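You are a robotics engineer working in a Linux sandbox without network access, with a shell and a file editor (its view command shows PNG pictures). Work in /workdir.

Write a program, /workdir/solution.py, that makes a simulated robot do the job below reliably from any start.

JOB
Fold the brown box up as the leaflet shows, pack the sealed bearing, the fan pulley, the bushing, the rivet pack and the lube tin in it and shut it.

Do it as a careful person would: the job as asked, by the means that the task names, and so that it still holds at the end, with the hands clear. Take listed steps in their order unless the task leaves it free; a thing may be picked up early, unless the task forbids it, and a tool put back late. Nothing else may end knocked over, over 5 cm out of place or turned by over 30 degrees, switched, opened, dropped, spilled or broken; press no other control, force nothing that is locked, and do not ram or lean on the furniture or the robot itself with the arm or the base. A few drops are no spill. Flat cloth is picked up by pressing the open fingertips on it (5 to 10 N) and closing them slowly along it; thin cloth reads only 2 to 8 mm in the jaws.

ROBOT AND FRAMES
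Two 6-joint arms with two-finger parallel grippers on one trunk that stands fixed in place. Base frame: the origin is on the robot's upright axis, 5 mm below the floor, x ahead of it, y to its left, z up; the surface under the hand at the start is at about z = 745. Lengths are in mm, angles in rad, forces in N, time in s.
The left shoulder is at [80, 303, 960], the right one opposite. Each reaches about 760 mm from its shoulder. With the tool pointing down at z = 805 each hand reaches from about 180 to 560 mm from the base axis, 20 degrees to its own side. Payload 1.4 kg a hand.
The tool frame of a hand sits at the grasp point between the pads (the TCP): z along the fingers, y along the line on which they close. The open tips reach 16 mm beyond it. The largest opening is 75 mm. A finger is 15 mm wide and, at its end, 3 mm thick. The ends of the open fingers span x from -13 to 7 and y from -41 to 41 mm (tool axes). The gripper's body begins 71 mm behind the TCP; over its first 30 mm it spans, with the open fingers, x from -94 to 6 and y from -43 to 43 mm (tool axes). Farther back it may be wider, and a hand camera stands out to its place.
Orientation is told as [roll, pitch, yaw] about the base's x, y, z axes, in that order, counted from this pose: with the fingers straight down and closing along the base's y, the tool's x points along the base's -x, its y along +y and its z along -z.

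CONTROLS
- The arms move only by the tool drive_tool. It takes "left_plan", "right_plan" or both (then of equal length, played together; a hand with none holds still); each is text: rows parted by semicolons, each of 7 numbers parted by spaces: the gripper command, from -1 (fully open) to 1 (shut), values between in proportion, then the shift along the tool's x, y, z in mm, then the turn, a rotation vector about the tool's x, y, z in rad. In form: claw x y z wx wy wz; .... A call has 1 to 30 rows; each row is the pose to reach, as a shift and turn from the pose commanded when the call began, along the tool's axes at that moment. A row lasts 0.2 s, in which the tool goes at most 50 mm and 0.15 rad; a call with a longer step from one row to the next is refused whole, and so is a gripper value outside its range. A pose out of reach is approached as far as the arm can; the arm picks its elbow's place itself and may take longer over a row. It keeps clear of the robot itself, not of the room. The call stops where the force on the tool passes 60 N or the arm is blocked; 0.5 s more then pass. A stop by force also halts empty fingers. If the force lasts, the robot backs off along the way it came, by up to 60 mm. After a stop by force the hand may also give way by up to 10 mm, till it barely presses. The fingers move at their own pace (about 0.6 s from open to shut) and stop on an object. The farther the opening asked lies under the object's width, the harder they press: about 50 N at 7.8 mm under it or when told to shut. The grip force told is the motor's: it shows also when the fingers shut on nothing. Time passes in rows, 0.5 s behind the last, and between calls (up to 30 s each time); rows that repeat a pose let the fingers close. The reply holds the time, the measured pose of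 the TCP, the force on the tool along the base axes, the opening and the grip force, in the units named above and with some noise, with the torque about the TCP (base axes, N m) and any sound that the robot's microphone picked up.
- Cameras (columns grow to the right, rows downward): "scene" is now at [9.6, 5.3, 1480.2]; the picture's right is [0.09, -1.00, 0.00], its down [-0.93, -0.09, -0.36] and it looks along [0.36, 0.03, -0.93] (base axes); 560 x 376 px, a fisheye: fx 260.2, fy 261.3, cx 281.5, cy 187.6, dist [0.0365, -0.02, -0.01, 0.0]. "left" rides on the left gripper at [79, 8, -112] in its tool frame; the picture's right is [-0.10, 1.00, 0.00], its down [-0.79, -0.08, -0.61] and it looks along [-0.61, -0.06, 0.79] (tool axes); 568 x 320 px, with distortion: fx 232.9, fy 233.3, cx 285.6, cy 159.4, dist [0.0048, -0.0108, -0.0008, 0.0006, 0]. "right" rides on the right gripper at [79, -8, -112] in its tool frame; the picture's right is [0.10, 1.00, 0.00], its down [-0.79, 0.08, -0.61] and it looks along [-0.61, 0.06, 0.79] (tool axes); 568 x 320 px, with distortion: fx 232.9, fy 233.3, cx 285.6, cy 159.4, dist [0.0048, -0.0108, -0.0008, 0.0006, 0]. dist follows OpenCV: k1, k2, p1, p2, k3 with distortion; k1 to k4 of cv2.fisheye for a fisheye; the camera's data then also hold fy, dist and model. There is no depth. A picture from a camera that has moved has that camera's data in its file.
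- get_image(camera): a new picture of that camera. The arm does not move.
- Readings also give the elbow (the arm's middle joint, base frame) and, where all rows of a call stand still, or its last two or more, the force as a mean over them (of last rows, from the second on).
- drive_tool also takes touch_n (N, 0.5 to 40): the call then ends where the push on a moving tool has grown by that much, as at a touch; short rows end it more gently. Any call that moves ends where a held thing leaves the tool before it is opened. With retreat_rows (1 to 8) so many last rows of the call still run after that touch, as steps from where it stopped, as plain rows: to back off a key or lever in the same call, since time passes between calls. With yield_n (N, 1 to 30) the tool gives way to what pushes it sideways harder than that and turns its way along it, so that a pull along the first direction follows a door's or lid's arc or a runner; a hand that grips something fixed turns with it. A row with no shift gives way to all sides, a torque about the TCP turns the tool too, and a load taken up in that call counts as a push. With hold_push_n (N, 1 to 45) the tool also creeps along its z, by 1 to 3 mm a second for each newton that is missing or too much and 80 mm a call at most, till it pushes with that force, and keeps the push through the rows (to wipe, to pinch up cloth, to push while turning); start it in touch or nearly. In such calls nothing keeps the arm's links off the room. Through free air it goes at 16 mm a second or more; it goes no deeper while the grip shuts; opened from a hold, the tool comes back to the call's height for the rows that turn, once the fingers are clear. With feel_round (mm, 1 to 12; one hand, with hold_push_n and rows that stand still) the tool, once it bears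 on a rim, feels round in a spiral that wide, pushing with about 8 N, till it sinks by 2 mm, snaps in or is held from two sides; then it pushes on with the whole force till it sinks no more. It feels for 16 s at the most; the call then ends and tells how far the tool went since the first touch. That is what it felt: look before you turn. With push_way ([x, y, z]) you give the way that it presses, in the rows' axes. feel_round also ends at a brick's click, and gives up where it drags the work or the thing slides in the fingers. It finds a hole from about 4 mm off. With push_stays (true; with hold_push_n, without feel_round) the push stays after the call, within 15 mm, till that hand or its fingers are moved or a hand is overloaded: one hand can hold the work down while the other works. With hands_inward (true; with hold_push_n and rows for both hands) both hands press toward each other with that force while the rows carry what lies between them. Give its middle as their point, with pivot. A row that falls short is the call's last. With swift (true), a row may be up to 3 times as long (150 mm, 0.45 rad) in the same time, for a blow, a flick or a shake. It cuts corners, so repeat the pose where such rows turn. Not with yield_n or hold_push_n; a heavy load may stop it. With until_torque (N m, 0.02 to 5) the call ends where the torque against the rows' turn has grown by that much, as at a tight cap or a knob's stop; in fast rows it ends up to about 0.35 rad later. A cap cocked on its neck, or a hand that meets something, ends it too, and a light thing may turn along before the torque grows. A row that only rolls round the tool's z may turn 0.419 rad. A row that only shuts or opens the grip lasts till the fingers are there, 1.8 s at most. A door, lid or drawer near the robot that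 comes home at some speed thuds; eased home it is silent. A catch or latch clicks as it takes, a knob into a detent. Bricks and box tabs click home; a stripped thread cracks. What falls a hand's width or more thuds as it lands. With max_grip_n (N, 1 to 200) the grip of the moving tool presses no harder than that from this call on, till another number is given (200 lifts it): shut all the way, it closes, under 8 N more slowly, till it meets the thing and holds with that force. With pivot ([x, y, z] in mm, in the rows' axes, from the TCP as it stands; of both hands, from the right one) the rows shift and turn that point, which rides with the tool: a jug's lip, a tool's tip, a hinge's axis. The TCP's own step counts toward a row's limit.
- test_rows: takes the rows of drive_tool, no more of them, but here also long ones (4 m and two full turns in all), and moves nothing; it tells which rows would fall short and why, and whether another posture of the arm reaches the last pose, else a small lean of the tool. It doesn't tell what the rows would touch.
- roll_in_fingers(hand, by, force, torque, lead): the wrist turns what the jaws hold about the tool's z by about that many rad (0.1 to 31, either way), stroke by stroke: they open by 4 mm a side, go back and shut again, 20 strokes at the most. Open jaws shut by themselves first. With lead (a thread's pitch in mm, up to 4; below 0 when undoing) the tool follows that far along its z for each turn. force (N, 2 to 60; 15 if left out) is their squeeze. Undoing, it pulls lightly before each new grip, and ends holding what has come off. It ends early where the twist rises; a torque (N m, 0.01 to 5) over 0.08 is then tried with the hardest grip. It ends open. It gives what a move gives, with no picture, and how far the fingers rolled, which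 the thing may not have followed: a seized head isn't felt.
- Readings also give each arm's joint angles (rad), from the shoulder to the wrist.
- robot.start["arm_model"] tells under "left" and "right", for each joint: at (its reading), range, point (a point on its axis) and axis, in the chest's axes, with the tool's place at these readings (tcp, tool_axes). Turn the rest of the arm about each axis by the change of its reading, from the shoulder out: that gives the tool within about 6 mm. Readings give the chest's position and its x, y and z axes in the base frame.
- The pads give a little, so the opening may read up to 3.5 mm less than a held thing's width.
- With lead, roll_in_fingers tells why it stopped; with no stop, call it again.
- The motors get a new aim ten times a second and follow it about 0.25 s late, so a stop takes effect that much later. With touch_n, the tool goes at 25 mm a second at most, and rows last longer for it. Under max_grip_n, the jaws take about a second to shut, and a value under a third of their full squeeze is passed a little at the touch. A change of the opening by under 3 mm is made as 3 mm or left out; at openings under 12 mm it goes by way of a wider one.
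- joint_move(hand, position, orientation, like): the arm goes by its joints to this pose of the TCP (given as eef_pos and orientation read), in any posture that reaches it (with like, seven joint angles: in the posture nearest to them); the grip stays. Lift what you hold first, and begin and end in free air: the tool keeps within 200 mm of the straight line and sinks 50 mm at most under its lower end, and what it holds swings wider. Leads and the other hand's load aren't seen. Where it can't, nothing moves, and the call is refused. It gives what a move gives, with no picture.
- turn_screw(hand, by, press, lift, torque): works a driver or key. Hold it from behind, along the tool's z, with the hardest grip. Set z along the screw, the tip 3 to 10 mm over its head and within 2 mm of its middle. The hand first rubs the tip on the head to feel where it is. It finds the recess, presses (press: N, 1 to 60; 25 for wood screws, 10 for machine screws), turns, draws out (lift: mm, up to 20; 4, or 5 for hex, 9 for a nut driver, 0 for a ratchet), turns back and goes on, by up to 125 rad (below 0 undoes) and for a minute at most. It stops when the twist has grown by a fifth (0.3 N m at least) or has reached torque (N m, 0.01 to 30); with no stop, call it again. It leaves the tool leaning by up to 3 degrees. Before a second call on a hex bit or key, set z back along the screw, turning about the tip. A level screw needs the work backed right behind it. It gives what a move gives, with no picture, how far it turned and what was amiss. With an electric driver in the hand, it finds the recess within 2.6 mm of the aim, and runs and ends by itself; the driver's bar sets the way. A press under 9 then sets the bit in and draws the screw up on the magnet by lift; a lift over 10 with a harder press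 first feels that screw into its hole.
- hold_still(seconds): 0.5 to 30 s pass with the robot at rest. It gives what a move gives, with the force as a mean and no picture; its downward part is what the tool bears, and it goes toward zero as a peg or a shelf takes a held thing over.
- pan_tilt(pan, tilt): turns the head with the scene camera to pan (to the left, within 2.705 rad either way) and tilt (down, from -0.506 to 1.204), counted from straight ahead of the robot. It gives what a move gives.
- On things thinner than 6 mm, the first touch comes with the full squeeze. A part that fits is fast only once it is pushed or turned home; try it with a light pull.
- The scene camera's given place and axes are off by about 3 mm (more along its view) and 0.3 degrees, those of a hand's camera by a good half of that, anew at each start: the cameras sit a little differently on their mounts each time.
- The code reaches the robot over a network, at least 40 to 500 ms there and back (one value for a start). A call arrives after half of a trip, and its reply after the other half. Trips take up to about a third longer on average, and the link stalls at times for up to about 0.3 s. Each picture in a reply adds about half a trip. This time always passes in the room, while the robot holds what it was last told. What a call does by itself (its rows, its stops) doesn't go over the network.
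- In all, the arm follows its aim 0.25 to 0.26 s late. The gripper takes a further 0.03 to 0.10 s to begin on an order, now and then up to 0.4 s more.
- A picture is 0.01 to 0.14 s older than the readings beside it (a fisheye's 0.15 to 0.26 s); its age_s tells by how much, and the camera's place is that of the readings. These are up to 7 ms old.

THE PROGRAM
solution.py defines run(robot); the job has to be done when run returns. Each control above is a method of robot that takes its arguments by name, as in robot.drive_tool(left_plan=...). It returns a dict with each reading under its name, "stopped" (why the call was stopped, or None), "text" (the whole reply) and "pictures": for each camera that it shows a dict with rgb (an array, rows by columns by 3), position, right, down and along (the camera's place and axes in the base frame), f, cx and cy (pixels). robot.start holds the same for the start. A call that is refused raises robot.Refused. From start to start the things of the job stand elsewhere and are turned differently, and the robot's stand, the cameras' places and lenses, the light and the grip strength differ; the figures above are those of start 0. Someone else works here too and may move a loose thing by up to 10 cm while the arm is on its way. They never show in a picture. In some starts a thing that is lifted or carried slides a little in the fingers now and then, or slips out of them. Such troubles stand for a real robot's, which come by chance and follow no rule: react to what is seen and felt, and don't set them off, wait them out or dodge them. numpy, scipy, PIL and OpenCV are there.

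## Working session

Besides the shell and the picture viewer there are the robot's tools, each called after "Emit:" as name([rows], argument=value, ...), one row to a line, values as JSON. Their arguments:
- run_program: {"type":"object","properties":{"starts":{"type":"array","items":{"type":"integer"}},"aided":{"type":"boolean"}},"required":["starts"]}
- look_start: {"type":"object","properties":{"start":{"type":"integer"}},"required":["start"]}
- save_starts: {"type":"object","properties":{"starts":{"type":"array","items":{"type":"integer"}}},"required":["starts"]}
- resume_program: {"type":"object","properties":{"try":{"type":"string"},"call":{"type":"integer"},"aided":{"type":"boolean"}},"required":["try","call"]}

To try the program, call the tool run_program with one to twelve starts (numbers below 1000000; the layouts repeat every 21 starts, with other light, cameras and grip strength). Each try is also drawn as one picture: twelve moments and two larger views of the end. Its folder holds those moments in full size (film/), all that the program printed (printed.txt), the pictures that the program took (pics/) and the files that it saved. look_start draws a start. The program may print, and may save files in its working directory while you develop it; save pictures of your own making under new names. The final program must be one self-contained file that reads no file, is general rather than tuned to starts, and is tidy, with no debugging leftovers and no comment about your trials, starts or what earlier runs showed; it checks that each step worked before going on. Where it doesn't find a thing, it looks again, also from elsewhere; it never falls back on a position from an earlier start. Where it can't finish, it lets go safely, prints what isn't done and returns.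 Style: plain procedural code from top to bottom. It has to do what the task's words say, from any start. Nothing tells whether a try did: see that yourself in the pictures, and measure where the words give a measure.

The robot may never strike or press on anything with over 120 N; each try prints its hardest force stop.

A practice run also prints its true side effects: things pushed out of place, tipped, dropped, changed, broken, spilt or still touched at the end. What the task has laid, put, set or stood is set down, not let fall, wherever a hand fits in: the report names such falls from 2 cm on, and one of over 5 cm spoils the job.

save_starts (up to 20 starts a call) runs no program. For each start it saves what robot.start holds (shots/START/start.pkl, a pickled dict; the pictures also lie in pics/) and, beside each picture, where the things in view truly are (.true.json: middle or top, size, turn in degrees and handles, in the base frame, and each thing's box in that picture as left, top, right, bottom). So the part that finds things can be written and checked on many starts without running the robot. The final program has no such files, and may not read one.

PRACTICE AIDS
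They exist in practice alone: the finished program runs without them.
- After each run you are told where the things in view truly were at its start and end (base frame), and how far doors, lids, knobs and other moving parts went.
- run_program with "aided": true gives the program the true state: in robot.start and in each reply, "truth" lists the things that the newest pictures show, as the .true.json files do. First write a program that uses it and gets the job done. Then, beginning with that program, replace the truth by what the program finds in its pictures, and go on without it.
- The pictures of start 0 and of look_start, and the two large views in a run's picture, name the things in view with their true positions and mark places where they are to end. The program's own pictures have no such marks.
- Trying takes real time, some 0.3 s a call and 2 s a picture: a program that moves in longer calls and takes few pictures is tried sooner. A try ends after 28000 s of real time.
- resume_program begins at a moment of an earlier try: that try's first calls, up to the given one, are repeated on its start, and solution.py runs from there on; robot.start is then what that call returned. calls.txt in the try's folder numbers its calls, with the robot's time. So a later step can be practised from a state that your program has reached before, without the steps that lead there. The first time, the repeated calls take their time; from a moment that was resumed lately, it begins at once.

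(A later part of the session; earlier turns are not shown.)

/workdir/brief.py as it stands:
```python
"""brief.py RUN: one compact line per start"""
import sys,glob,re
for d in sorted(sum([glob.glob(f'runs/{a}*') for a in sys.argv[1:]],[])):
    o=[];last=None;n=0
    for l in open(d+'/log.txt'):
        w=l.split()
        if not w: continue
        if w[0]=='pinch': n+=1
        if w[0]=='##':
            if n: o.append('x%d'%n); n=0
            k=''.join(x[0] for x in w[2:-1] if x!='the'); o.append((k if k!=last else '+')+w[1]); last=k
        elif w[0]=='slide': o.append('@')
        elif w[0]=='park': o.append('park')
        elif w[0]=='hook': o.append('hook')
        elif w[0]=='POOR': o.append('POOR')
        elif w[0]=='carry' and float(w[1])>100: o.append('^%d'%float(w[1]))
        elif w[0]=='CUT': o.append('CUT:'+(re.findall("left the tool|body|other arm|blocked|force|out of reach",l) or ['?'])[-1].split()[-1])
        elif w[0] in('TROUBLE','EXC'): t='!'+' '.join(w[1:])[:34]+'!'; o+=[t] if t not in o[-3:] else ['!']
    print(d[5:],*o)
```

```bash
cd /workdir && python brief.py 093; sed -n "/lock the inner/,\$p" runs/093_start56/log.txt | head -80
```

```text
093_start42 fls54 CUT:force !a move was cut short: stopped in r! x1 +94 x2 +132 x3 +177 @ park x3 frs238 @ x2 +280 x4 flfe324 frfe342 flbe360 +378 frbe396 +414 ffw432 x1 +461 liw484 flw507 @ x4 frw568 @ x4 ff631 x3 ll674 @ rbw704 @ @ pb740 prp762 !the rivet pack slipped from the ja! +783 ^121 plt806 pfp830 psb851 sl872 CUT:arm e909
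093_start48 fls50 x2 +159 @ park park x6 frs289 @ x2 +355 x2 +419 @ x2 +479 x2 +552 @ x5 flfe619 frfe638 flbe657 +675 frbe693 +711 ffw729 x1 +768 liw791 +811 flw835 @ x4 frw911 @ x4 ff973 x3 ll1018 @ rbw1048 @ pb1074 plt1096 ^121 prp1121 psb1145 pfp1167 sl1188 CUT:blocked !a move was cut short: stopped in r! CUT:arm e1223
093_start56 frs54 x5 +110 x1 fls127 @ @ x2 +205 @ !no arm has room to slide the box! +208 @ x2 +276 x4 flfe329 @ park frfe372 flbe390 +408 frbe426 +444 ffw462 CUT:tool x1 +501 liw524 +544 +563 +582 +601 +620 +639 +658 +677 e696
093_start59 fls52 x6 frs130 @ park x3 +199 x3 flfe232 @ frfe261 flbe280 +298 frbe316 @ +344 ffw362 @ x1 +403 x1 +428 liw451 @ flw486 @ @ POOR POOR POOR x4 frw555 @ @ x3 ff603 @ x3 ll672 @ rbw702 @ @ pb738 prp760 ^121 plt783 @ hook +801 pfp824 !the fan pulley has moved! +833 psb854 sl875 e909
093_start61 fls55 x6 frs130 @ park x2 +184 CUT:blocked !a move was cut short: stopped in r! x2 +219 x1 flfe236 @ frfe265 flbe283 +301 frbe319 +337 ffw355 x1 +385 CUT:tool x1 +406 liw429 @ CUT:tool flw467 @ x4 frw560 @ x3 ff613 x2 +680 x1 ll696 @ POOR rbw726 @ @ pb762 prp783 hook +791 hook +799 ^120 plt823 psb846 pfp867 CUT:tool !a move was cut short: stopped in r! +895 sl919 CUT:arm e955
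## 524 lock the inner wall t966
plan roll the inner wall over r [55.0,-1.0,0.0] [0.0,115.0,1.0,0.3] 0.52
L529 0.89 F45(48) I24(17)
 down tip [-52. 17. 50.] rail [28. -24. 119.] gap 36.0 8.6 F [-1. -0. 22.] [95.6,12.8,65.9,74.5] (429.0,-107.0,746.0,-5.0,0)
 down tip [-52. 17. 49.] rail [28. -24. 118.] gap 36.3 10.1 F [-2. 0. 26.] [95.5,12.6,67.6,75.1] (429.0,-107.0,746.0,-5.0,0)
 down tip [-52. 16. 45.] rail [28. -25. 116.] gap 36.0 7.2 F [-1. 1. 28.] [93.9,14.0,76.8,79.7] (429.0,-107.0,746.0,-5.0,0)
 squeeze tip [-51. 15. 50.] rail [30. 6. 129.] gap 25.8 49.4 F [-2. -6. 27.] [93.0,7.2,89.6,82.8] (429.0,-106.0,746.0,-5.0,0)
L544 0.88 Ls76(84) Lfe82 F51(54) T-11(4) I72(50)
## 544 lock the inner wall t1010
plan roll the inner wall over r [55.0,-1.0,0.0] [0.0,115.0,1.0,0.3] 0.49
L549 0.81 F54
 down tip [-50. 18. 50.] rail [29. -24. 119.] gap 36.3 7.6 F [-2. 0. 21.] [94.9,7.7,71.6,76.2] (430.0,-106.0,746.0,-5.0,0)
 down tip [-50. 16. 45.] rail [29. -25. 115.] gap 36.0 6.3 F [-2. 1. 22.] [93.5,11.5,80.1,79.9] (430.0,-106.0,746.0,-5.0,0)
 down tip [-50. 17. 44.] rail [30. -24. 114.] gap 36.0 6.9 F [-2. -0. 27.] [93.3,12.7,80.5,80.5] (430.0,-106.0,746.0,-5.0,0)
 squeeze tip [-50. 14. 48.] rail [30. 7. 128.] gap 26.7 50.0 F [-2. -4. 26.] [91.5,-2.7,106.3,84.7] (430.0,-105.0,746.0,-5.0,0)
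L563 0.88 F48(54) T4 I69(60)
## 563 lock the inner wall t1053
plan roll the inner wall over r [55.0,-1.0,0.0] [0.0,115.0,1.0,0.3] 0.45
L568 0.81 F52 I66(60)
 down tip [-50. 17. 49.] rail [29. -24. 119.] gap 36.6 8.9 F [-2. -0. 22.] [95.4,5.8,74.8,74.9] (430.0,-105.0,746.0,-5.0,0)
 down tip [-50. 16. 45.] rail [30. -25. 116.] gap 36.0 6.7 F [-2. 1. 23.] [93.9,9.0,81.8,79.6] (430.0,-105.0,746.0,-5.0,0)
 down tip [-50. 15. 44.] rail [29. -25. 115.] gap 36.3 7.1 F [-1. 1. 27.] [93.8,9.8,81.8,80.0] (430.0,-105.0,746.0,-5.0,0)
 squeeze tip [-50. 15. 49.] rail [31. 7. 128.] gap 27.6 49.9 F [-3. -4. 27.] [92.3,3.0,96.1,83.7] (430.0,-105.0,746.0,-5.0,0)
L582 0.88 F47(54) T20(4) I56(60)
## 582 lock the inner wall t1095
plan roll the inner wall over r [55.0,-1.0,0.0] [0.0,115.0,1.0,0.3] 0.44
L587 0.80 F53 I49(60)
 down tip [-50. 17. 45.] rail [29. -24. 116.] gap 36.0 8.6 F [-2. 1. 21.] [94.3,8.3,81.4,79.0] (431.0,-105.0,746.0,-5.0,0)
 down tip [-50. 17. 45.] rail [30. -24. 116.] gap 36.0 8.4 F [0. 1. 23.] [94.1,8.0,82.6,79.5] (431.0,-105.0,746.0,-5.0,0)
 down tip [-50. 17. 45.] rail [29. -24. 115.] gap 36.0 8.2 F [-2. 2. 26.] [94.0,8.1,83.1,79.8] (431.0,-105.0,746.0,-5.0,0)
 squeeze tip [-50. 16. 50.] rail [31. 6. 130.] gap 26.4 50.0 F [-3. -6. 27.] [93.2,6.7,89.4,82.8] (431.0,-105.0,746.0,-5.0,0)
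L601 0.87 F50(54) T4 I69(60)
## 601 lock the inner wall t1138
plan roll the inner wall over r [55.0,-1.0,0.0] [0.0,115.0,1.0,0.3] 0.44
L606 0.84 F53 I65(60) @436,-101,-5
 down tip [-50. 18. 49.] rail [30. -23. 119.] gap 36.6 9.5 F [-1. 0. 22.] [95.1,5.6,75.4,76.0] (432.0,-105.0,746.0,-6.0,0)
 down tip [-49. 16. 45.] rail [30. -24. 115.] gap 36.0 6.3 F [-1. 1. 23.] [93.9,8.7,82.2,79.6] (432.0,-105.0,746.0,-5.0,0)
 down tip [-50. 16. 44.] rail [30. -24. 115.] gap 36.3 6.5 F [-1. -0. 28.] [93.8,9.4,82.3,80.0] (432.0,-105.0,746.0,-5.0,0)
 squeeze tip [-50. 15. 49.] rail [32. 6. 128.] gap 26.7 50.1 F [-3. -7. 28.] [92.4,6.2,92.5,83.6] (432.0,-105.0,746.0,-6.0,0)
L620 0.89 F46(54) T20(4) I60
## 620 lock the inner wall t1181
plan roll the inner wall over r [55.0,-1.0,0.0] [0.0,115.0,1.0,0.3] 0.41
L625 0.81 F53 I49(60)
 down tip [-49. 15. 45.] rail [31. -26. 116.] gap 35.1 3.8 F [-1. -1. 19.] [94.8,9.9,79.2,78.9] (433.0,-105.0,746.0,-6.0,0)
 down tip [-48. 16. 45.] rail [31. -26. 116.] gap 35.4 4.0 F [-0. -3. 23.] [94.7,10.7,79.3,79.5] (433.0,-105.0,746.0,-6.0,0)
 down tip [-49. 16. 45.] rail [31. -25. 115.] gap 35.7 6.2 F [-1. -1. 28.] [94.5,11.4,79.3,79.9] (433.0,-105.0,746.0,-6.0,0)
 squeeze tip [-49. 15. 50.] rail [32. 7. 130.] gap 24.6 49.9 F [-3. -4. 29.] [93.9,4.8,89.0,81.5] (433.0,-105.0,746.0,-6.0,0)
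L639 0.88 F46(55) I59
## 639 lock the inner wall t1223
plan roll the inner wall over r [55.0,-1.0,0.0] [0.0,115.0,1.0,0.3] 0.36
L644 0.85 F53 I49(60)
 down tip [-51. 15. 45.] rail [29. -26. 115.] gap 35.4 3.9 F [-2. 1. 20.] [95.0,9.7,78.9,78.7] (434.0,-105.0,746.0,-6.0,0)
 down tip [-50. 16. 45.] rail [30. -26. 115.] gap 35.7 5.5 F [-3. -2. 23.] [94.9,10.4,79.1,79.2] (434.0,-105.0,746.0,-6.0,0)
 down tip [-50. 16. 45.] rail [29. -25. 115.] gap 35.7 5.9 F [-2. -2. 27.] [94.7,11.2,79.2,79.8] (434.0,-105.0,746.0,-6.0,0)
 squeeze tip [-51. 15. 51.] rail [31. 7. 130.] gap 24.6 50.3 F [-3. -5. 27.] [94.1,4.9,88.3,81.3] (434.0,-105.0,746.0,-6.0,0)
L658 0.86 F48(55) T10(4) I68(60)
## 658 lock the inner wall t1266
plan roll the inner wall over r [55.0,-1.0,0.0] [0.0,115.0,1.0,0.3] 0.41
L663 0.88 F54 I60
 down tip [-50. 17. 45.] rail [29. -25. 115.] gap 35.7 4.8 F [-2. 2. 18.] [94.6,9.7,79.0,78.6] (435.0,-104.0,746.0,-6.0,0)
 down tip [-50. 17. 45.] rail [29. -24. 115.] gap 36.0 5.2 F [-1. -2. 23.] [94.5,10.7,79.0,79.1] (435.0,-104.0,746.0,-6.0,0)
 down tip [-50. 17. 44.] rail [30. -24. 114.] gap 36.0 6.6 F [-2. -2. 27.] [94.6,11.2,79.3,79.8] (435.0,-104.0,746.0,-6.0,0)
 squeeze tip [-51. 15. 51.] rail [31. 7. 130.] gap 25.5 49.6 F [-2. -5. 28.] [93.9,6.0,88.0,81.6] (435.0,-104.0,746.0,-6.0,0)
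L677 0.87 F48(55) I69(60)
## 677 lock the inner wall t1309
plan roll the inner wall over r [55.0,-1.0,0.0] [0.0,115.0,1.0,0.3] 0.37
L682 0.86 F54 I62
 down tip [-49. 17. 45.] rail [30. -24. 116.] gap 35.7 5.6 F [-1. 2. 19.] [94.4,9.5,79.8,78.9] (435.0,-104.0,746.0,-6.0,0)
 down tip [-49. 17. 45.] rail [30. -24. 116.] gap 35.7 5.7 F [-1. 0. 23.] [94.2,9.5,80.7,79.3] (435.0,-104.0,746.0,-6.0,0)
 down tip [-50. 17. 45.] rail [30. -24. 115.] gap 35.7 6.7 F [-1. 1. 27.] [94.1,10.0,80.9,79.7] (435.0,-104.0,746.0,-6.0,0)
 squeeze tip [-50. 15. 50.] rail [31. 7. 130.] gap 24.6 49.7 F [-1. -7. 27.] [93.5,5.5,89.6,82.1] (436.0,-104.0,746.0,-6.0,0)
L696 0.87 F47(55) I67(60)
## 696 end t1351
```

```bash
cd /workdir && sed -n "1,/lock the inner/p" runs/093_start56/log.txt; ls runs/093_start56/pics | tail -5
```

```text
blank 0.59
leaflet 0.85 [750. 104.] table -2 260 708 -576 1240
cal [0.9 0.8 0.8 0.9 0.8 0.9 0.7 0.9]
cal [0.8 0.9 0.9 0.9 0.8 0.9 0.9 0.9]
leaflet 0.86 [754. 108.] table -1 260 716 -600 1248
saw bushing [356. -300.] 0.93
saw fan pulley [383. -398.] 0.83
saw rivet pack [446. 442.] 0.80
saw lube tin [628. 292.] 0.78
saw sealed bearing [587. -294.] 0.76
## 54 fold the right side t114
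plan fold the right side r [25.0,-1.0,0.2] [] 0.13
L57 0.95 @415,-54,-10 err1,3,-2,0
tilt -3.4-3.4..[64.5]-3.8-3.8 12.6
 pinch -3,19 e3 [64.5 49.2 8.2 -13.9] want 42 tip 94,-28,0 F 5,1,22 Rs=37 box=(413,-56,746,-11,0)
L68 0.93 Rs18(14) @410,-51,-11
tilt -3.5-3.5..[64.5]-3.7-3.7 14.6
 pinch -3,21 e6 [64.5 44.4 5.2 -7.2] want 63 tip 85,-28,0 F 5,1,22 Rs=47 box=(396,-48,746,-13,0)
L79 0.92 Rs27(19) @396,-43,-12
 pinch -4 1,24 p6 [63.3 55.5 8. -1.9] want 76 tip 81,-27,0 F 4,1,24 Rs=62
L90 0.90 Rs39(29)
 pinch -1,30 p6 [63.9 49.8 7.5 -6.1] want 103 tip 77,-26,1 F 4,1,24 Rs=78
L98 0.88 Rs48(38) err6,3,-2,1
 pinch -2,35 p6 [63.9 35.1 0.1 0.4] want 115 tip 65,-27,-2 F 3,1,25 Rs=106 box=(389,-44,746,-14,0)
L106 0.90 Rs58(52)
L110 0.90 @391,-40,-13
## 110 fold the right side t208
plan fold the right side r [25.0,-1.0,0.2] [] 0.79
 pinch 0,41 p6 [54.9 25.5 0. -2.6] want 142 tip 64,-29,-2 F 3,0,24 Rs=131
L123 0.86 Rs85(77) @396,-40,-13
## 127 fold the left side t243
slide [435. -40. 7.]
choose slide the box l [0.0,-45.0,1.0,0.7] -0.15
L137 0.79 @404,-16,-4
slide [460. -80. -13.]
choose slide the box r [0.0,45.0,-1.0,0.5] 0.61
L147 0.79 @450,-54,1 err2,4,-2,1
plan fold the left side r [0.0,1.0,0.3] [] 0.76
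L150 0.88 Rs85(54)
tilt -1.8..-2.2....[67.5]-1.6......-2.4 0.1
 pinch 5 2,19 e6 [63.6 48.9 9.4 0. ] want 42 tip -85,-5,1 F -7,-2,25 Ls=35 Rs=54 box=(462,-55,746,4,0)
L174 0.86 Ls9(12) @463,-52,3
tilt -1.5......-2.4.....[63.6]-1.5.......-2.7 0.1
 pinch 5,19 e6 [59.7 42.9 12.2 5.3] want 52 tip -82,-2,2 F -6,-2,23 Ls=44 box=(484,-48,746,6,0)
L201 0.85 Ls14 @482,-47,5
L205 0.80
## 205 fold the left side t361
slide [435. -40. 7.]
TROUBLE no arm has room to slide the box
L208 0.90 Rs36 Rfe4 Lw-6(0) Rw6
## 208 fold the left side t361
slide [435. -40. 7.]
choose slide the box r [0.0,0.0,1.0,0.3] 0.93
L218 0.89 @441,-45,4
plan fold the left side r [0.0,1.0,0.3] [] 0.68
tilt -1.7..-2.5....[67.8]-1.4.......-3.0 0.0
 pinch 5 2,20 e6 [63.9 44.4 1.6 2. ] want 56 tip -82,-4,2 F -7,-2,22 Ls=48 box=(460,-44,746,7,0)
L246 0.92 Ls20 @460,-39,7
tilt -1.3......-2.8....[61.8]-1.5.......-3.2 0.0
 pinch 4,22 e6 [57.9 39.9 19.3 17.8] want 66 tip -67,0,3 F -6,-1,22 Ls=53 box=(494,-31,746,10,0)
L272 0.86 Ls32(25) @480,-32,8
L276 0.82 @475,-34,7 err-4,4,-2,-1
## 276 fold the left side t465
plan fold the left side l [25.0,-1.0,0.3] [] 0.05
L279 0.79 @483,-37,8 err4,0,-2,0
 pinch 6 4,26 p4 [73.8 49.8 0.1 9.6] want 85 tip -70,29,-3 F -3,2,31 Ls=89 box=(479,-36,746,8,0)
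L290 0.89 Ls38(44)
 pinch 6 3,29 p4 [56.1 30.9 0.1 9.4] want 97 tip -67,28,-1 F -3,1,30 Ls=118 box=(472,-33,746,7,0)
L301 0.86 Ls50(59) @476,-33,7
 pinch 6 2,36 p4 [54.3 33.9 0.1 8.9] want 115 tip -60,28,-2 F -3,1,30 Ls=130 box=(465,-31,746,7,0)
L312 0.86 Ls58(65) @470,-32,6
 pinch 6 2,41 p4 [49.8 27.3 6.2 7.9] want 142 tip -58,27,-1 F -2,1,31 Lbe=-21 Lfe=-21 Ls=144 box=(459,-28,746,6,0)
L325 0.84 Ls84 Lfe1(-7) Lbe0(-7) @462,-28,5
L329 0.87 @460,-23,6 err2,4,-2,0
## 329 fold the left front ear t565
slide [410. -120. -3.]
park bushing r [356.5 -299.5 742.3 0. 0.3] [500. -475. 742.3 0. 0.3]
carry 38.26654653634273
see bushing 0.82 [1.5 -2.5] 35.0 err [2. 1.]
 at tip -134,-258,0 F -1,1,11 Lfe=-7 Ls=85
see bushing 0.69 [-1.5 1. ] 35.0 err [0. 2.]
miss [0.4 1.2 -0. ]
width 36.0
 put tip -12,-446,2 F -2,2,7 Lbe=-7
see bushing 0.82 [2.5 -1.5] 38.0 err [4. -1.]
choose slide the box l [0.0,0.0,-1.0,0.2] 0.99
L354 0.87 @412,-116,-1
plan fold the left front ear r [-1.0,0.0,-2.6] [-50.0,200.0,0.0,0.3] 1.0
L359 0.87 err2,0,-2,0
 ear tip -75,-54,28 F 3,1,0 Lfe=136 Ls=87 box=(411,-118,746,-2,0)
L366 0.88 Lfe82(76)
## 372 fold the right front ear t655
plan fold the right front ear r [1.0,0.0,-2.6] [-50.0,200.0,0.0,0.6] 0.98
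L377 0.78
 ear tip 88,-54,23 F -5,-1,0 Rfe=144 Rs=77
L384 0.91 Rs69 Rfe85
saw sealed bearing [584. -366.] 0.78
## 390 fold the left back ear t700
plan fold the left back ear r [-1.0,0.0,-2.6] [50.0,280.0,3.1,-0.3] 0.35
 ear tip -67,77,25 F 3,4,-1 Lbe=108 Rfe=86 Rs=70 box=(416,-121,746,-2,0)
L402 0.93 Lbe62 @418,-118,-2
## 408 fold the left back ear t743
plan fold the left back ear l [-1.0,0.0,-2.6] [-50.0,-155.0,1.0,-0.3] 0.76
L413 0.93 err3,6,-2,0
 ear tip -89,50,23 F 3,-6,0 Lbe=151 Lfe=76 Ls=81
L420 0.87 Ls76(79) Lbe91
## 426 fold the right back ear t784
plan fold the right back ear l [1.0,0.3,-2.1] [-50.0,-155.0,0.0,-0.3] 0.12
 ear tip 70,76,26 F -3,1,0 F=-2 Lbe=90 Ls=79 Rbe=107 Rs=76
L438 0.92 Rbe60
L444 0.90 @423,-118,0
## 444 fold the right back ear t827
plan fold the right back ear r [1.0,0.2,-1.0] [0.0,280.0,0.0,0.3] 0.27
L449 0.93 err2,2,-3,0
 ear tip 90,46,22 F -4,-3,1 B=3 Lid=2 Rbe=162 Rs=83 box=(413,-123,756,-2,5)
L456 0.91 Rbe99(96)
## 462 fold the front wall t872
plan lift the inner wall r [0.0,-1.0,0.2] [] 0.91
tilt -2.2.........-2.3............[66.3]-2.3-2.3 11.8
CUT stopped in row 24 (right hand): the held thing left the tool; the commanded pose is now the measured one
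 pinch -1,14 e4 [66.3 45.9 2.6 -5.7] want 52 tip 1,-131,5 F 0,0,5 F=0 I=36 Rbe=96 Rfe=80 Rs=70 T=11 box=(428,-113,746,-5,0)
L497 0.93 Rfe85(80) I17 @431,-105,-5
## 501 fold the front wall t919
plan raise the front wall r [0.0,-1.0,0.0] [-30.0,50.0,0.5,0.6] 0.83
 under tip 3,-189,2 F 4,-5,2 B=0 I=15 T=0 box=(427,-107,746,-5,0)
 clamp 2.4 tip 2,-164,24 F 0,-2,1 I=34 T=10
0.9 F=28 I=26 T=8 | 1.0 F=56 I=18 Lfe=80 T=4 | 1.0 F=85 I=10 Lfe=88 Rfe=88 T=-1
L518 0.91 Lfe82 Rfe85 F49
## 524 lock the inner wall t966
726_scene.png
727_left.json
727_left.png
728_right.json
728_right.png
```

View /workdir/runs/093_start56/film.png

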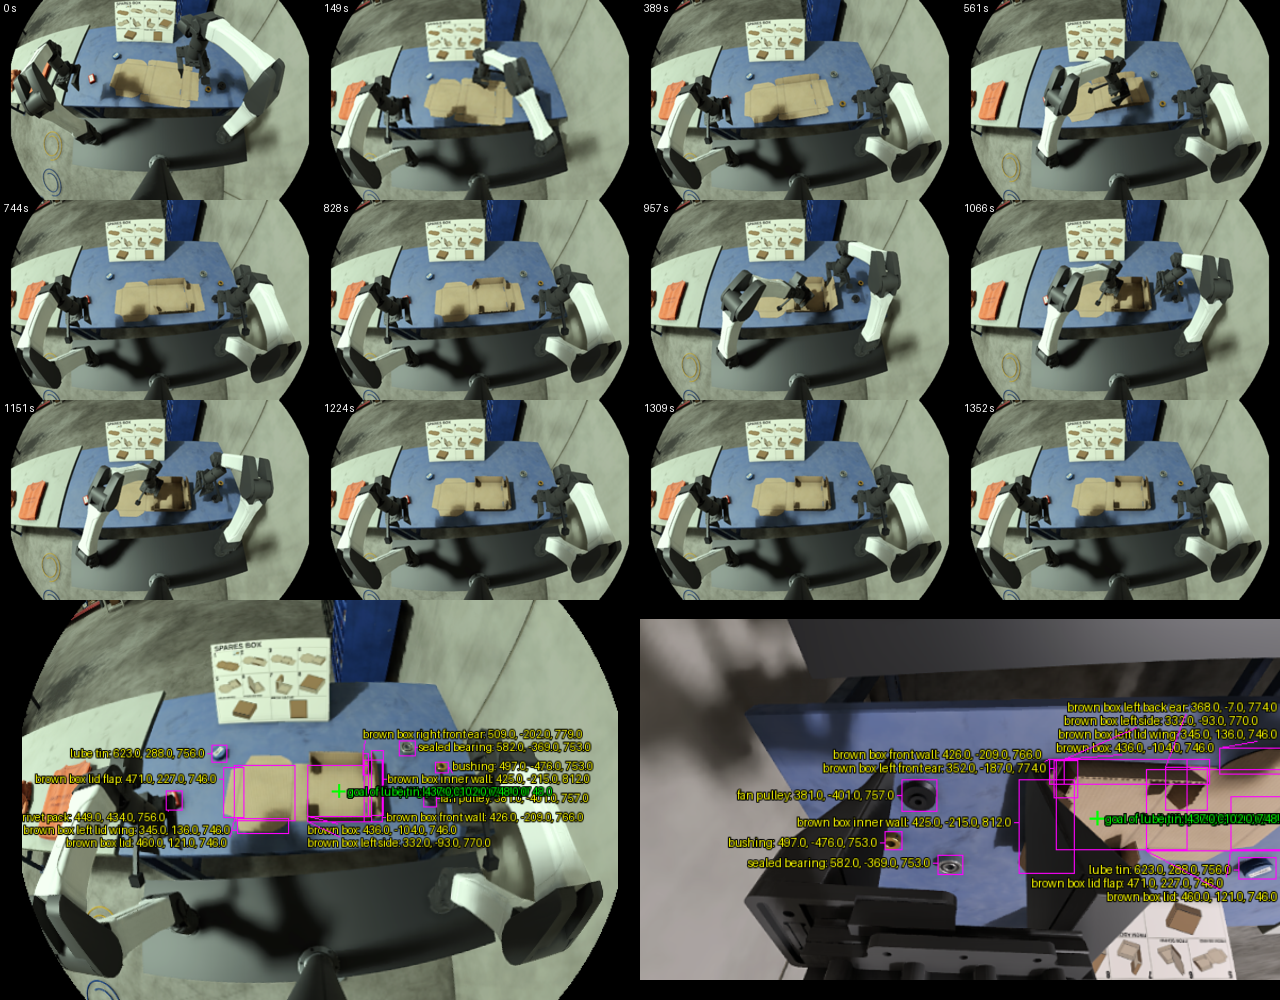

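```bash
cd /workdir && cat tips.py && cat src/i_work.py && sed -n 1,200p dev.py
```

```text
"""fingertip places in the box frame for logged calls: tips.py RUN a:b (call numbers)"""
import sys,glob,rec
from dev import *
d=sorted(glob.glob(f'runs/{sys.argv[1]}*'))[-1]; L=rec.load(d)
I=lambda v:','.join('%.0f'%x for x in v)
for rng in sys.argv[2:]:
  a,b=[int(v) for v in rng.split(':')]
  for n,k,r,note in L[1:]:
    i=note['n']
    if i>b: break
    if 'world' in note: undump(note['world'])
    for arm in getattr(world,'arms',[]):
        if 'left_eef_pos' in r: read_arm(arm,r)
        if arm.hand+'_plan' in k:
            rows=k[arm.hand+'_plan'].split(';'); row=np.array(rows[-1].split(),float); p,R=chain(arm,arm.command)[:2]
            arm.command=solve_joints(arm,p+R@row[1:4],R@rot(row[4:]))
            if i<a: continue
            p,R=tool_pose(arm); c,Rb=box_pose(); t=[Rb.T@(p+R@vec(1+6*np.sign(-R[2,0]),s*arm.read_gap/2,16)-c) for s in(-1,1)]
            print(i,arm.hand[0],len(rows),*['%s,%.1f'%(I(v[:2]),v[2]) for v in t],'gap',arm.read_gap,arm.read_grip,'F',I(Rb.T@r[arm.hand+'_contact_force']),'lead',I(Rb.T@(chain(arm,arm.command)[0]-arm.read_p)),trs(r))
    if n=='get_image' and i>=a: print(i,'look',k['camera'],world.x[BOX][:3],trs(r))
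# ---------------------------------------------------------------- placing the box and the hands

HOLD_GAP = 60.0
GOOD_RATING = 2.6
PITCHES = np.arange(-20, 41, 10) * DEG


def holding(spots, press):
    """The task of pressing both fingertips on flat card, at one of these places in the box frame."""
    def keys(x, y, heading, pitch):
        point = place(box_point(x, y, CARD / 2), hand_axes(blend(EX, EY, heading), pitch),
                      fingertip(0, pitch), HOLD_GAP, -press * EZ)
        return [shifted(point, 70 * EZ), shifted(point, 0), point]

    options = [(*spot, heading, pitch) for spot, heading, pitch
               in product(spots, np.arange(0, 360, 30) * DEG, vec(-20, 15, 35) * DEG)]
    return options, keys, lambda x, y, *_: spots[x, y]


def swept_blocks(arm, points):
    return [ball for p, R, _, _ in points for ball in arm_blocks(arm, true_joints_for(arm, p, R))]


def plan_hands(task, helping, moving, parts):
    """The best rating, arm and options for a task and for the other hand's task that helps it."""
    best = 0, None, None, None
    for rating, arm, option in ranked(*task, blocks=parts, touched=card_blocks(moving), count=5):
        if not helping:
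            return rating, arm, option, None
        if best[0] > rating - 0.1:
            break
        keys = task[1](*option)
        guarded = [ball for p, R, gap, force in keys
                   for ball in guard_blocks(arm, true_joints_for(arm, p, R), gap, force)]
        blocks = parts + card_blocks(flat_panels()) + swept_blocks(arm, keys)
        for second, _, help_option in ranked(*helping, [other(arm)], blocks, guarded=guarded):
            both = max(min(rating, second) + 0.2 * (rating + second - 6), 0.01)
            if both > best[0]:
                best = both, arm, option, help_option
    return best


def pose_change(start, end):
    return np.concatenate([(end - start)[..., :2], wrap(end - start)[..., 2:]], -1)


def pose_distance(start, end):
    return norm(pose_change(start, end) * [1, 0.7, 170])


def card_on_way(poses, count):
    """Points of the card at so many stages of a slide to each of these poses."""
    stages = world.x[POSE] + np.linspace(0, pose_change(world.x[POSE], poses), count)
    origin, R = box_pose()
    points = (card_points(world.x, SLAB_POINTS[::4], SLAB_PANEL[::4]) - origin) @ R
    return points @ turn(EZ, -stages[..., 2]) + (stages * [1, 1, 0] + origin * EZ)[..., None, :]


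def slide_effort():
    """What a slide costs; it is more trouble with a flat or a laden box."""
    return 3 if not upright_walls() else 1 if world.packed else 0.3


def reachable_poses(pull):
    """The present pose and those that the box can be slid to, each with a cost that pulls toward the work pose."""
    poses = world.work_pose + vec(*product(range(-150, 121, 25), range(-320, 321, 40), np.arange(-50, 51, 10) * DEG))
    points = card_on_way(poses, 4)
    room = distance(points, fixed_blocks()).min(-1)
    overhang = (off_table(points[-1]) * (points[-1, ..., 2] < table_height() + 6)).max(-1)
    steady = np.maximum(off_table(points[-1].mean(-2)), off_table(poses) + 30) < -70
    usable = (room.min(0) > np.minimum(room[0], 20) - 2) & (room[-1] > 20) & steady
    in_way = sum((norm(points[1:, usable] - world.parts[name].centre).min((0, 2)) < 52)
                 * (20 if name in world.unmovable else 0.1) for name in loose_parts())
    efforts = slide_effort() + np.maximum(overhang[usable] - 30, 0) / 150
    poses = np.vstack([world.x[POSE], poses[usable]])
    return poses, pull * pose_distance(poses, world.work_pose) / 200 + np.r_[0, in_way + efforts]


def best_pose(tasks, rating_here, pull):
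    """Where the box had best be for one hand's task or for both hands' tasks."""
    poses, costs = reachable_poses(pull)
    shapes = [(*stack([keys(*option) for option in options])[:2], vec(*[cost(*option) for option in options]))
              for options, keys, cost in tasks]

    def in_reach(pose, arm, p, R, option_costs):
        change, origin = pose_change(poses[0], pose), box_pose()[0]
        turning = turn(EZ, change[2])
        ease = joint_ease(arm, true_joints_for(arm, (p - origin) @ turning.T + origin + change * [1, 1, 0],
                                               turning @ R))
        return ((2 + np.minimum(ease, 1) - option_costs) * (ease > 0)).max()

    hopes, best, best_value, trials = GOOD_RATING - costs, poses[0], -9, 0
    while trials < 30 and hopes.max() > best_value + 0.02:
        k = hopes.argmax()
        reach = vec(*[[in_reach(poses[k], arm, *shape) for arm in world.arms] for shape in shapes])
        bound = np.minimum(reach[0], reach[1:, ::-1].min(0, initial=3)).max()
        if bound > 0 and bound - costs[k] < hopes[k] - 0.01:
            hopes[k] = bound - costs[k]
            continue
        if bound > 0:
            move_box(poses[k])
            rating, trials = min(rating_here(), GOOD_RATING), trials + 1
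            move_box(poses[0])
            if rating > 0 and rating - costs[k] > best_value:
                best, best_value = poses[k], rating - costs[k]
            hopes = np.minimum(hopes, max(rating, 1.5) + pose_distance(poses, poses[k]) / 60 - costs)
        hopes[k] = -np.inf
    return best


def upright_walls():
    return [name for name in WALLS if angle_of(name) > 70 * DEG]


def slide_box(pose):
    """Take the box to this x, y and yaw: by an upright wall or, while it has none, by pressing on its floor."""
    start, origin, walls = world.x[POSE], box_pose()[0].copy(), upright_walls()
    change = pose_change(start, pose)

    def at(option, share, held=True):
        wall, along, flip, pitch = option
        if walls:
            angle = angle_of(walls[wall])
            p, R, gap, force = crease_point(walls[wall], option[1:], 0, polar(26, angle), angle - 88 * DEG,
                                            0.0 if held else 26.0)
        else:
            p, R, gap, force = crease_point(WALLS[wall], option[1:], 0, (-100, CARD / 2), 0.0, 75.0, (0, -12 * held))
        turning = turn(EZ, share * change[2])
        return origin + share * change * [1, 1, 0] + turning @ (p - origin), turning @ R, gap, force

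    def keys(*option):
        return [shifted(at(option, 0, False), 55 * EZ)] + [at(option, share) for share in (0, 0.5, 1)]

    options = [(wall, *option) for wall in range(len(walls or WALLS)) for option in crease_options((-45, 0, 45))]
    arm, option = choose("slide the box", options, keys, lambda _, *option: crease_cost(*option),
                         blocks=part_blocks(*world.packed), touched=card_blocks(FRONT))
    travel(arm, keys(*option)[0])
    move(arm, at(option, 0, False), step=10, free=True)
    move(arm, at(option, 0), hold=4, max_grip_n=25)
    move(arm, *[at(option, share) for share in np.linspace(0, 1, 7)[1:]], step=10, hold=2, free=bool(walls))
    move(arm, at(option, 1, False), hold=3)
    move_box(start + change)
    move(arm, shifted(arm.aim, 40 * EZ), shifted(arm.aim, 70 * EZ, 75.0), step=12)
    leave(arm)


def place_box(tasks, rating_here, pull=1.0):
    for _ in range(4):
        pose = best_pose(tasks, rating_here, pull)
        if pose_distance(world.x[POSE], pose) < 8:
            break
        log("slide", pose * [1, 1, 1 / DEG])  # DEV
        if make_room([block(point, (0, 0, 0), pad=15) for point in card_on_way(pose, 4)[1:].reshape(-1, 3)]):
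            slide_box(pose)


def plan_work(what, task, helping=None, moving=()):
    """The arm and the options for a task and its helping task, with the parts that hinder them put aside."""
    unhindered, arm, option, _ = plan_hands(task, helping, moving, [])
    plan = plan_hands(task, helping, moving, part_blocks())
    if plan[0] < min(unhindered, GOOD_RATING) - 0.2:
        make_room(swept_blocks(arm, task[1](*option)))
        plan = plan_hands(task, helping, moving, part_blocks())
    if not plan[0]:
        raise Failed("the arms have no room to " + what)
    log("plan", what, plan[1].hand[0], np.round(plan[2], 1).tolist(), np.round(plan[3] or [], 1).tolist(), round(plan[0] - 2, 2))  # DEV
    return plan[1:]


def take_places(what, task, helping=None, moving=()):
    """Place the box for a task, put the helping hand in its place and bring the other to its start."""
    place_box([task, helping] if helping else [task], lambda: plan_hands(task, helping, moving, [])[0])
    arm, option, help_option = plan_work(what, task, helping, moving)
    if helping:
        first, *others = helping[1](*help_option)
        travel(other(arm), first)
        move(other(arm), *others)
    travel(arm, task[1](*option)[0])
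    look(arm)
    return arm, option


def work(arm, points, step=6.0, **options):
    """Follow a path while the holding hand leans against its sideways force."""
    path, holder = through(arm.aim, points, step), other(arm)
    p, R, gap, force = holder.aim
    leaning = [(p, R, gap, np.r_[-0.8 * point[3][:2], force[2:]]) for point in path]
    play_joints([track(arm, path), track(holder, leaning)], **options)
    arm.aim, holder.aim = path[-1], leaning[-1]


def bend(arm, points, stride=5):
    """Work along points a few at a time, and adjust their forces by how far the hand lags or leads."""
    effort = 1.0
    efforts = []  # DEV
    for first in range(0, len(points), stride):
        work(arm, [(p, R, gap, force * np.repeat((effort, 1), 3))
                   for p, R, gap, force in points[first:first + stride]], 9)
        q = true_joints(arm)
        push = joint_loads(arm, q, arm.aim[3])[1]
        behind = push @ (true_joints_for(arm, *arm.aim[:2]) - q) / (push @ (push / STIFFNESS) + 0.02)
        efforts.append("%.1f %s" % (effort * (1 + behind), trs(world.last)))  # DEV
        effort = np.clip(effort * (1 + 0.7 * behind), 0.4, 1.8)
    log(" | ".join(efforts))  # DEV


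def leave(arm):
    """Take both hands away from the box."""
    rest(arm)
    holder = other(arm)
    if not at_rest(holder):
        move(holder, shifted(holder.aim, 0), shifted(holder.aim, 70 * EZ), step=20)
        rest(holder)
    take_stock()


import glob,os,pickle
D=os.path.dirname(os.path.abspath(__file__))
for f in sorted(glob.glob(D+'/src/*.py')): exec(compile(open(f).read(),f,'exec'))
np.set_printoptions(suppress=True,precision=1,linewidth=200)
SH={'left side':'Ls','right side':'Rs','left front ear':'Lfe','right front ear':'Rfe','left back ear':'Lbe','right back ear':'Rbe','front wall':'F','wall top':'T','inner wall':'I','back wall':'B','lid':'Lid','lid flap':'Fl','left lid wing':'Lw','right lid wing':'Rw'}
MY={v:k.replace('lid flap','flap').replace('lid wing','wing') for k,v in SH.items()}
def tr(r):
    o={}
    for t in r.get('truth',[]):
        if 'now' in t and t['name'][10:] in SH: o[SH[t['name'][10:]]]=t['now']
        if t['name']=='brown box': o['box']=(*t['centre'],t['yaw'],t['tilt'])
    return o
_seen={}
def trs(r,all=False):
    o=[]
    for k,v in sorted(tr(r).items()):
        v=tuple(int(a) for a in v) if k=='box' else round(v)
        if all or np.abs(np.subtract(_seen.get(k,0),v)).max()>(2 if k=='box' else 1): o.append(f'{k}={v}'.replace(' ','')); _seen[k]=v
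    return ' '.join(o)
LOGF=None
def out(*a):
    t=' '.join(' '.join(str(v).split()).replace('[ ','[').replace(', ',',') for v in a)
    if LOGF: LOGF.write(t+'\n'); LOGF.flush()
    else: print(t)
log=lambda *a:out(*[np.array(v) if isinstance(v,list) and v and isinstance(v[0],np.floating) else v for v in a])
def show(a,tag='',t=vec(7,0,16)):
    p,R=tool_pose(a); c,Rb=box_pose()
    I=lambda v:','.join('%d'%round(x) for x in v)
    out(' ',tag,'tip',I(Rb.T@(p+R@t-c)),'F',I(Rb.T@np.array(world.last.get(a.hand+'_contact_force',[0,0,0]))),trs(world.last))
import zlib
def dump(): return zlib.compress(pickle.dumps({k:v for k,v in vars(world).items() if k not in('robot','last')}),1)
def undump(b): world.strokes={n:[0] for n in PANELS}; vars(world).setdefault('edge_push',3.); vars(world).setdefault('most_push',11.); vars(world).setdefault('locked',False); vars(world).update(pickle.loads(zlib.decompress(b) if b[0]==0x78 else b))
def checkpoint(what):
    if LOGF: open(f'ck_{world.robot.n}.pkl','wb').write(dump())
    out('##',world.robot.n,what,'t%d'%world.robot.t)
def restore(rb,run,n):
    undump(open(glob.glob(f'{D}/runs/{run}*/ck_{n}.pkl')[0],'rb').read()); world.robot=rb; rb.n=n
def snapshot(): return {'world':dump()}
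def overlay(view,k=2):
    im=cv2.resize(view.picture['rgb'][...,::-1],None,fx=k,fy=k,interpolation=cv2.INTER_CUBIC)
    cs,_=cv2.findContours(cv2.resize(np.uint8(view.hidden>0),None,fx=k,fy=k),cv2.RETR_LIST,cv2.CHAIN_APPROX_NONE); cv2.drawContours(im,cs,-1,(255,0,255),1)
    e=getattr(view,'edges',None) or visible_edges(view,world.x,camera_pose(view,world.x)); off=getattr(view,'offset',np.zeros(len(e.panel)))
    for p,o,b in zip(e.pixels,off,e.beyond):
        cv2.circle(im,tuple(np.int32(((p+.5)*k-.5)*16)),12,(0,255,0) if abs(o)<1.2 else (0,0,255) if np.isfinite(o) else (255,255,0) if b>=0 else (0,255,255),-1,cv2.LINE_AA,4)
    return im[::-1,::-1].copy() if view.arm else im
def sheet(ims,n=2,f='v/a.png'):
    h=max(i.shape[0] for i in ims); w=max(i.shape[1] for i in ims); ims=[np.pad(i,((0,h-i.shape[0]),(0,w-i.shape[1]),(0,0))) for i in ims]
    while len(ims)%n: ims.append(ims[0]*0)
    cv2.imwrite(f,np.vstack([np.hstack(ims[i:i+n]) for i in range(0,len(ims),n)]))
def why(task,arms=None,blocks=(),touched=None):
    keys=stack([task[1](*o) for o in task[0]]); p,R,gap,force=keys
    touched=(card_blocks() if touched is None else touched)+[table_block()]
    for a in arms or world.arms:
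        q=true_joints_for(a,p,R); m=joint_margin(a,q); c=clearance(a,q,gap,fixed_blocks()+list(blocks),touched)
        push=joint_loads(a,q,force)[1]; s=strain(a,q,push); am=joint_margin(a,q+push/STIFFNESS)
        k=np.argmax(np.minimum.reduce([(m-.05)/.2,(c-2)/20,(1.25-s)/.25,(am-.04)/.15]).min(1)); print(a.hand,np.round(task[0][k],2).tolist(),'jm',m[k].round(2).tolist(),'cl',c[k].round(),'strain',s[k].round(2).tolist(),'aim',am[k].round(2).tolist())

TRUE={}; THINGS={}; FRESH={}; world.clicks=0
def note_truth(r):
    t=tr(r); TRUE.update(t); THINGS.update({t['name']:t for t in r.get('truth',[])})
    if r.get('pictures'): FRESH.update(t)
    else: FRESH.clear()
def part_error(p): return 'err %s'%(p.centre[:2]-THINGS[p.name]['centre'][:2]).round() if p.name in THINGS else ''
_est={}
def compare(q):
    o=[]
    for k,n in MY.items():
        g=round(world.x[crease(n)]/DEG); t=round(FRESH[k]) if k in FRESH else None; g0,t0=_est.get(k,(0,0))
        if abs(g-g0)>2 or t is not None and abs(t-t0)>3: o.append(f'{k}{g}'+(f'({t})' if t is not None and abs(t-g)>2 else '')); _est[k]=g,t0 if t is None else t
    p=world.x[POSE]*[1,1,1/DEG]
    if np.abs(p-_est.get('p',0)).max()>4: o.append('@%d,%d,%d'%tuple(p.round())); _est['p']=p
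    if 'box' in FRESH:
        v=FRESH['box']; e=np.r_[world.x[BOX][:3]-v[:3],wrap(world.x[BOX][3]-v[3]*DEG)/DEG]
        if np.abs(e-_est.get('e',99)).max()>3.5: o.append('err%d,%d,%d,%d'%tuple(e.round())); _est['e']=e
    if o or q<.8: out(' L%d'%world.robot.n,'%.2f'%q,*o)
def state(run,n):
    """offline: the world as it was at the last picture up to call n"""
    import rec
    L=rec.load(glob.glob(D+'/runs/'+run+'*')[0])
    undump([x[3] for x in L[1:] if 'world' in x[3] and x[3]['n']<=n][-1]['world']); return L
def patch():
    """older pickles lack the furniture"""
    if hasattr(world,'furniture'):
        old=bool(world.furniture); del world.furniture; R=turn(EZ,0.03)
        world.table=block((540,0,table_height()),(360,620,.1),R) if old else block((600,0,table_height()),(300,500,.1))
        foot=vec(650,30,table_height()); world.walls=[]; world.table_warmth=-.1
        world.leaflet=[block(foot + R @ vec(87, 0, 125), (153, 222, 3), R @ turn(EY, -55 * DEG)),block(foot + R @ vec(140, 0, 50), (70, 215, 50), R)]*old
        for a in world.arms: a.table_warmth=-.1
def plan_view(tag='',extra=()):
    k=.26; im=np.full((270,380,3),255,np.uint8); P=lambda p:np.int32(np.stack([190-k*p[...,1],265-k*p[...,0]],-1)*16)
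    def rect(b,c,t=1): cv2.polylines(im,[P(b[:3]+(vec((1,1,0),(1,-1,0),(-1,-1,0),(-1,1,0))*b[3:6])@b[7:].reshape(3,3).T)],True,c,t,cv2.LINE_AA,4)
    rect(world.table,(200,120,0)); rect(PLINTH,(0,0,0)); [rect(b,(120,120,120)) for b in world.leaflet[:1]]
    for a in world.arms: cv2.circle(im,tuple(P(a.shoulder)),int(480*k*16),(200,255,200),1,cv2.LINE_AA,4)
    for x,c in [(world.x,(40,100,180))]+[(e,(0,170,0)) for e in extra]:
        for n,it in PANELS.items(): cv2.polylines(im,[P(np.array([panel_point(n,p,x) for p in it.outline]))],True,c,1,cv2.LINE_AA,4)
    for n,p in world.parts.items(): cv2.circle(im,tuple(P(p.centre)),int(p.size[0]/2*k*16),{'s':(130,130,130),'f':(0,0,0),'b':(0,180,220),'r':(0,0,255),'l':(255,0,0)}[n[0]],-1,cv2.LINE_AA,4)
    cv2.putText(im,str(tag),(3,14),0,.5,(0,0,0)); im[0]=im[:,0]=0
    return im
def restore_at(rb,run,n):
    """the world at any call of an earlier run"""
    import rec
    for name,k,r,note in rec.load(glob.glob(D+'/runs/'+run+'*')[0])[1:]:
        if note['n']>n: break
        if 'world' in note: undump(note['world'])
        for arm in getattr(world,'arms',[]):
            if 'left_eef_pos' in r: read_arm(arm,r)
            if arm.hand+'_plan' in k:
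                row=np.array(k[arm.hand+'_plan'].split(';')[-1].split(),float); p,R=chain(arm,arm.command)[:2]
                arm.command=solve_joints(arm,p+R@row[1:4],R@rot(row[4:])); arm.gap=37.5*(1-row[0])
    world.robot=rb; rb.n=n; world.last=rb.start
    for arm in world.arms: arm.aim=here(arm)
def tips(a,tag=''):
    p,R=tool_pose(a); c,Rb=box_pose(); I=lambda v:','.join('%.0f'%x for x in v)
    t=[Rb.T@(p+R@vec(1+6*np.sign(-R[2,0]),s*a.read_gap/2,16)-c) for s in(-1,1)]
    out(tag,*['%s,%.1f'%(I(v[:2]),v[2]) for v in t],'gap',a.read_gap,a.read_grip,'F',I(Rb.T@world.last.get(a.hand+'_contact_force',np.zeros(3))),'T',I(100*Rb.T@world.last.get(a.hand+'_wrist_torque',np.zeros(3))),trs(world.last))
def hem_state(arm,tag):
    t=tr(world.last); p,R=tool_pose(arm); c,Rb=box_pose()
    out(' ',tag,'tip',(Rb.T@(p+R@vec(-5,0,16)-c)+[0,91.5,0]).round(),'rail',(Rb.T@(p+R@RAIL-c)+[0,91.5,0]).round(),'gap',arm.read_gap,arm.read_grip,'F',(Rb.T@world.last.get(arm.hand+'_contact_force',np.zeros(3))).round(),[t.get(k) for k in('F','T','I','Ls')],t.get('box'))

def panel_point(name, point, x=None):
    shift, R = panel_frames(world.x if x is None else x)[name]
    return shift + world.x[SIZE] * R @ point
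def lid_state(front,back,option=None):
    t={x['name']:x for x in world.last.get('truth',[])}
    if 'brown box' not in t: return
    b=t['brown box']; R=turn(EZ,b['yaw']*DEG); c=np.array(b['centre']); I=lambda v:','.join('%.0f'%x for x in v)
    c=c+_est.get('e',np.zeros(3))[:3]
    f=sorted([((tool_point(front,vec(7,s*front.read_gap/2,16))-c)@R)[1:].tolist() for s in(-1,1)])
    out('  ',option,'f',*map(I,f),'F',I((world.last[front.hand+'_contact_force']@R)[1:]),'| b',I(((tool_point(back,vec(-6,0,-4))-c)@R)),'F',I((world.last[back.hand+'_contact_force']@R)[1:]),'| slid %.0f'%((box_pose()[0]-c)@R)[1],*['%s%.0f'%(k,v) for k,v in sorted(tr(world.last).items()) if k in('B','Lid','Fl')])
```

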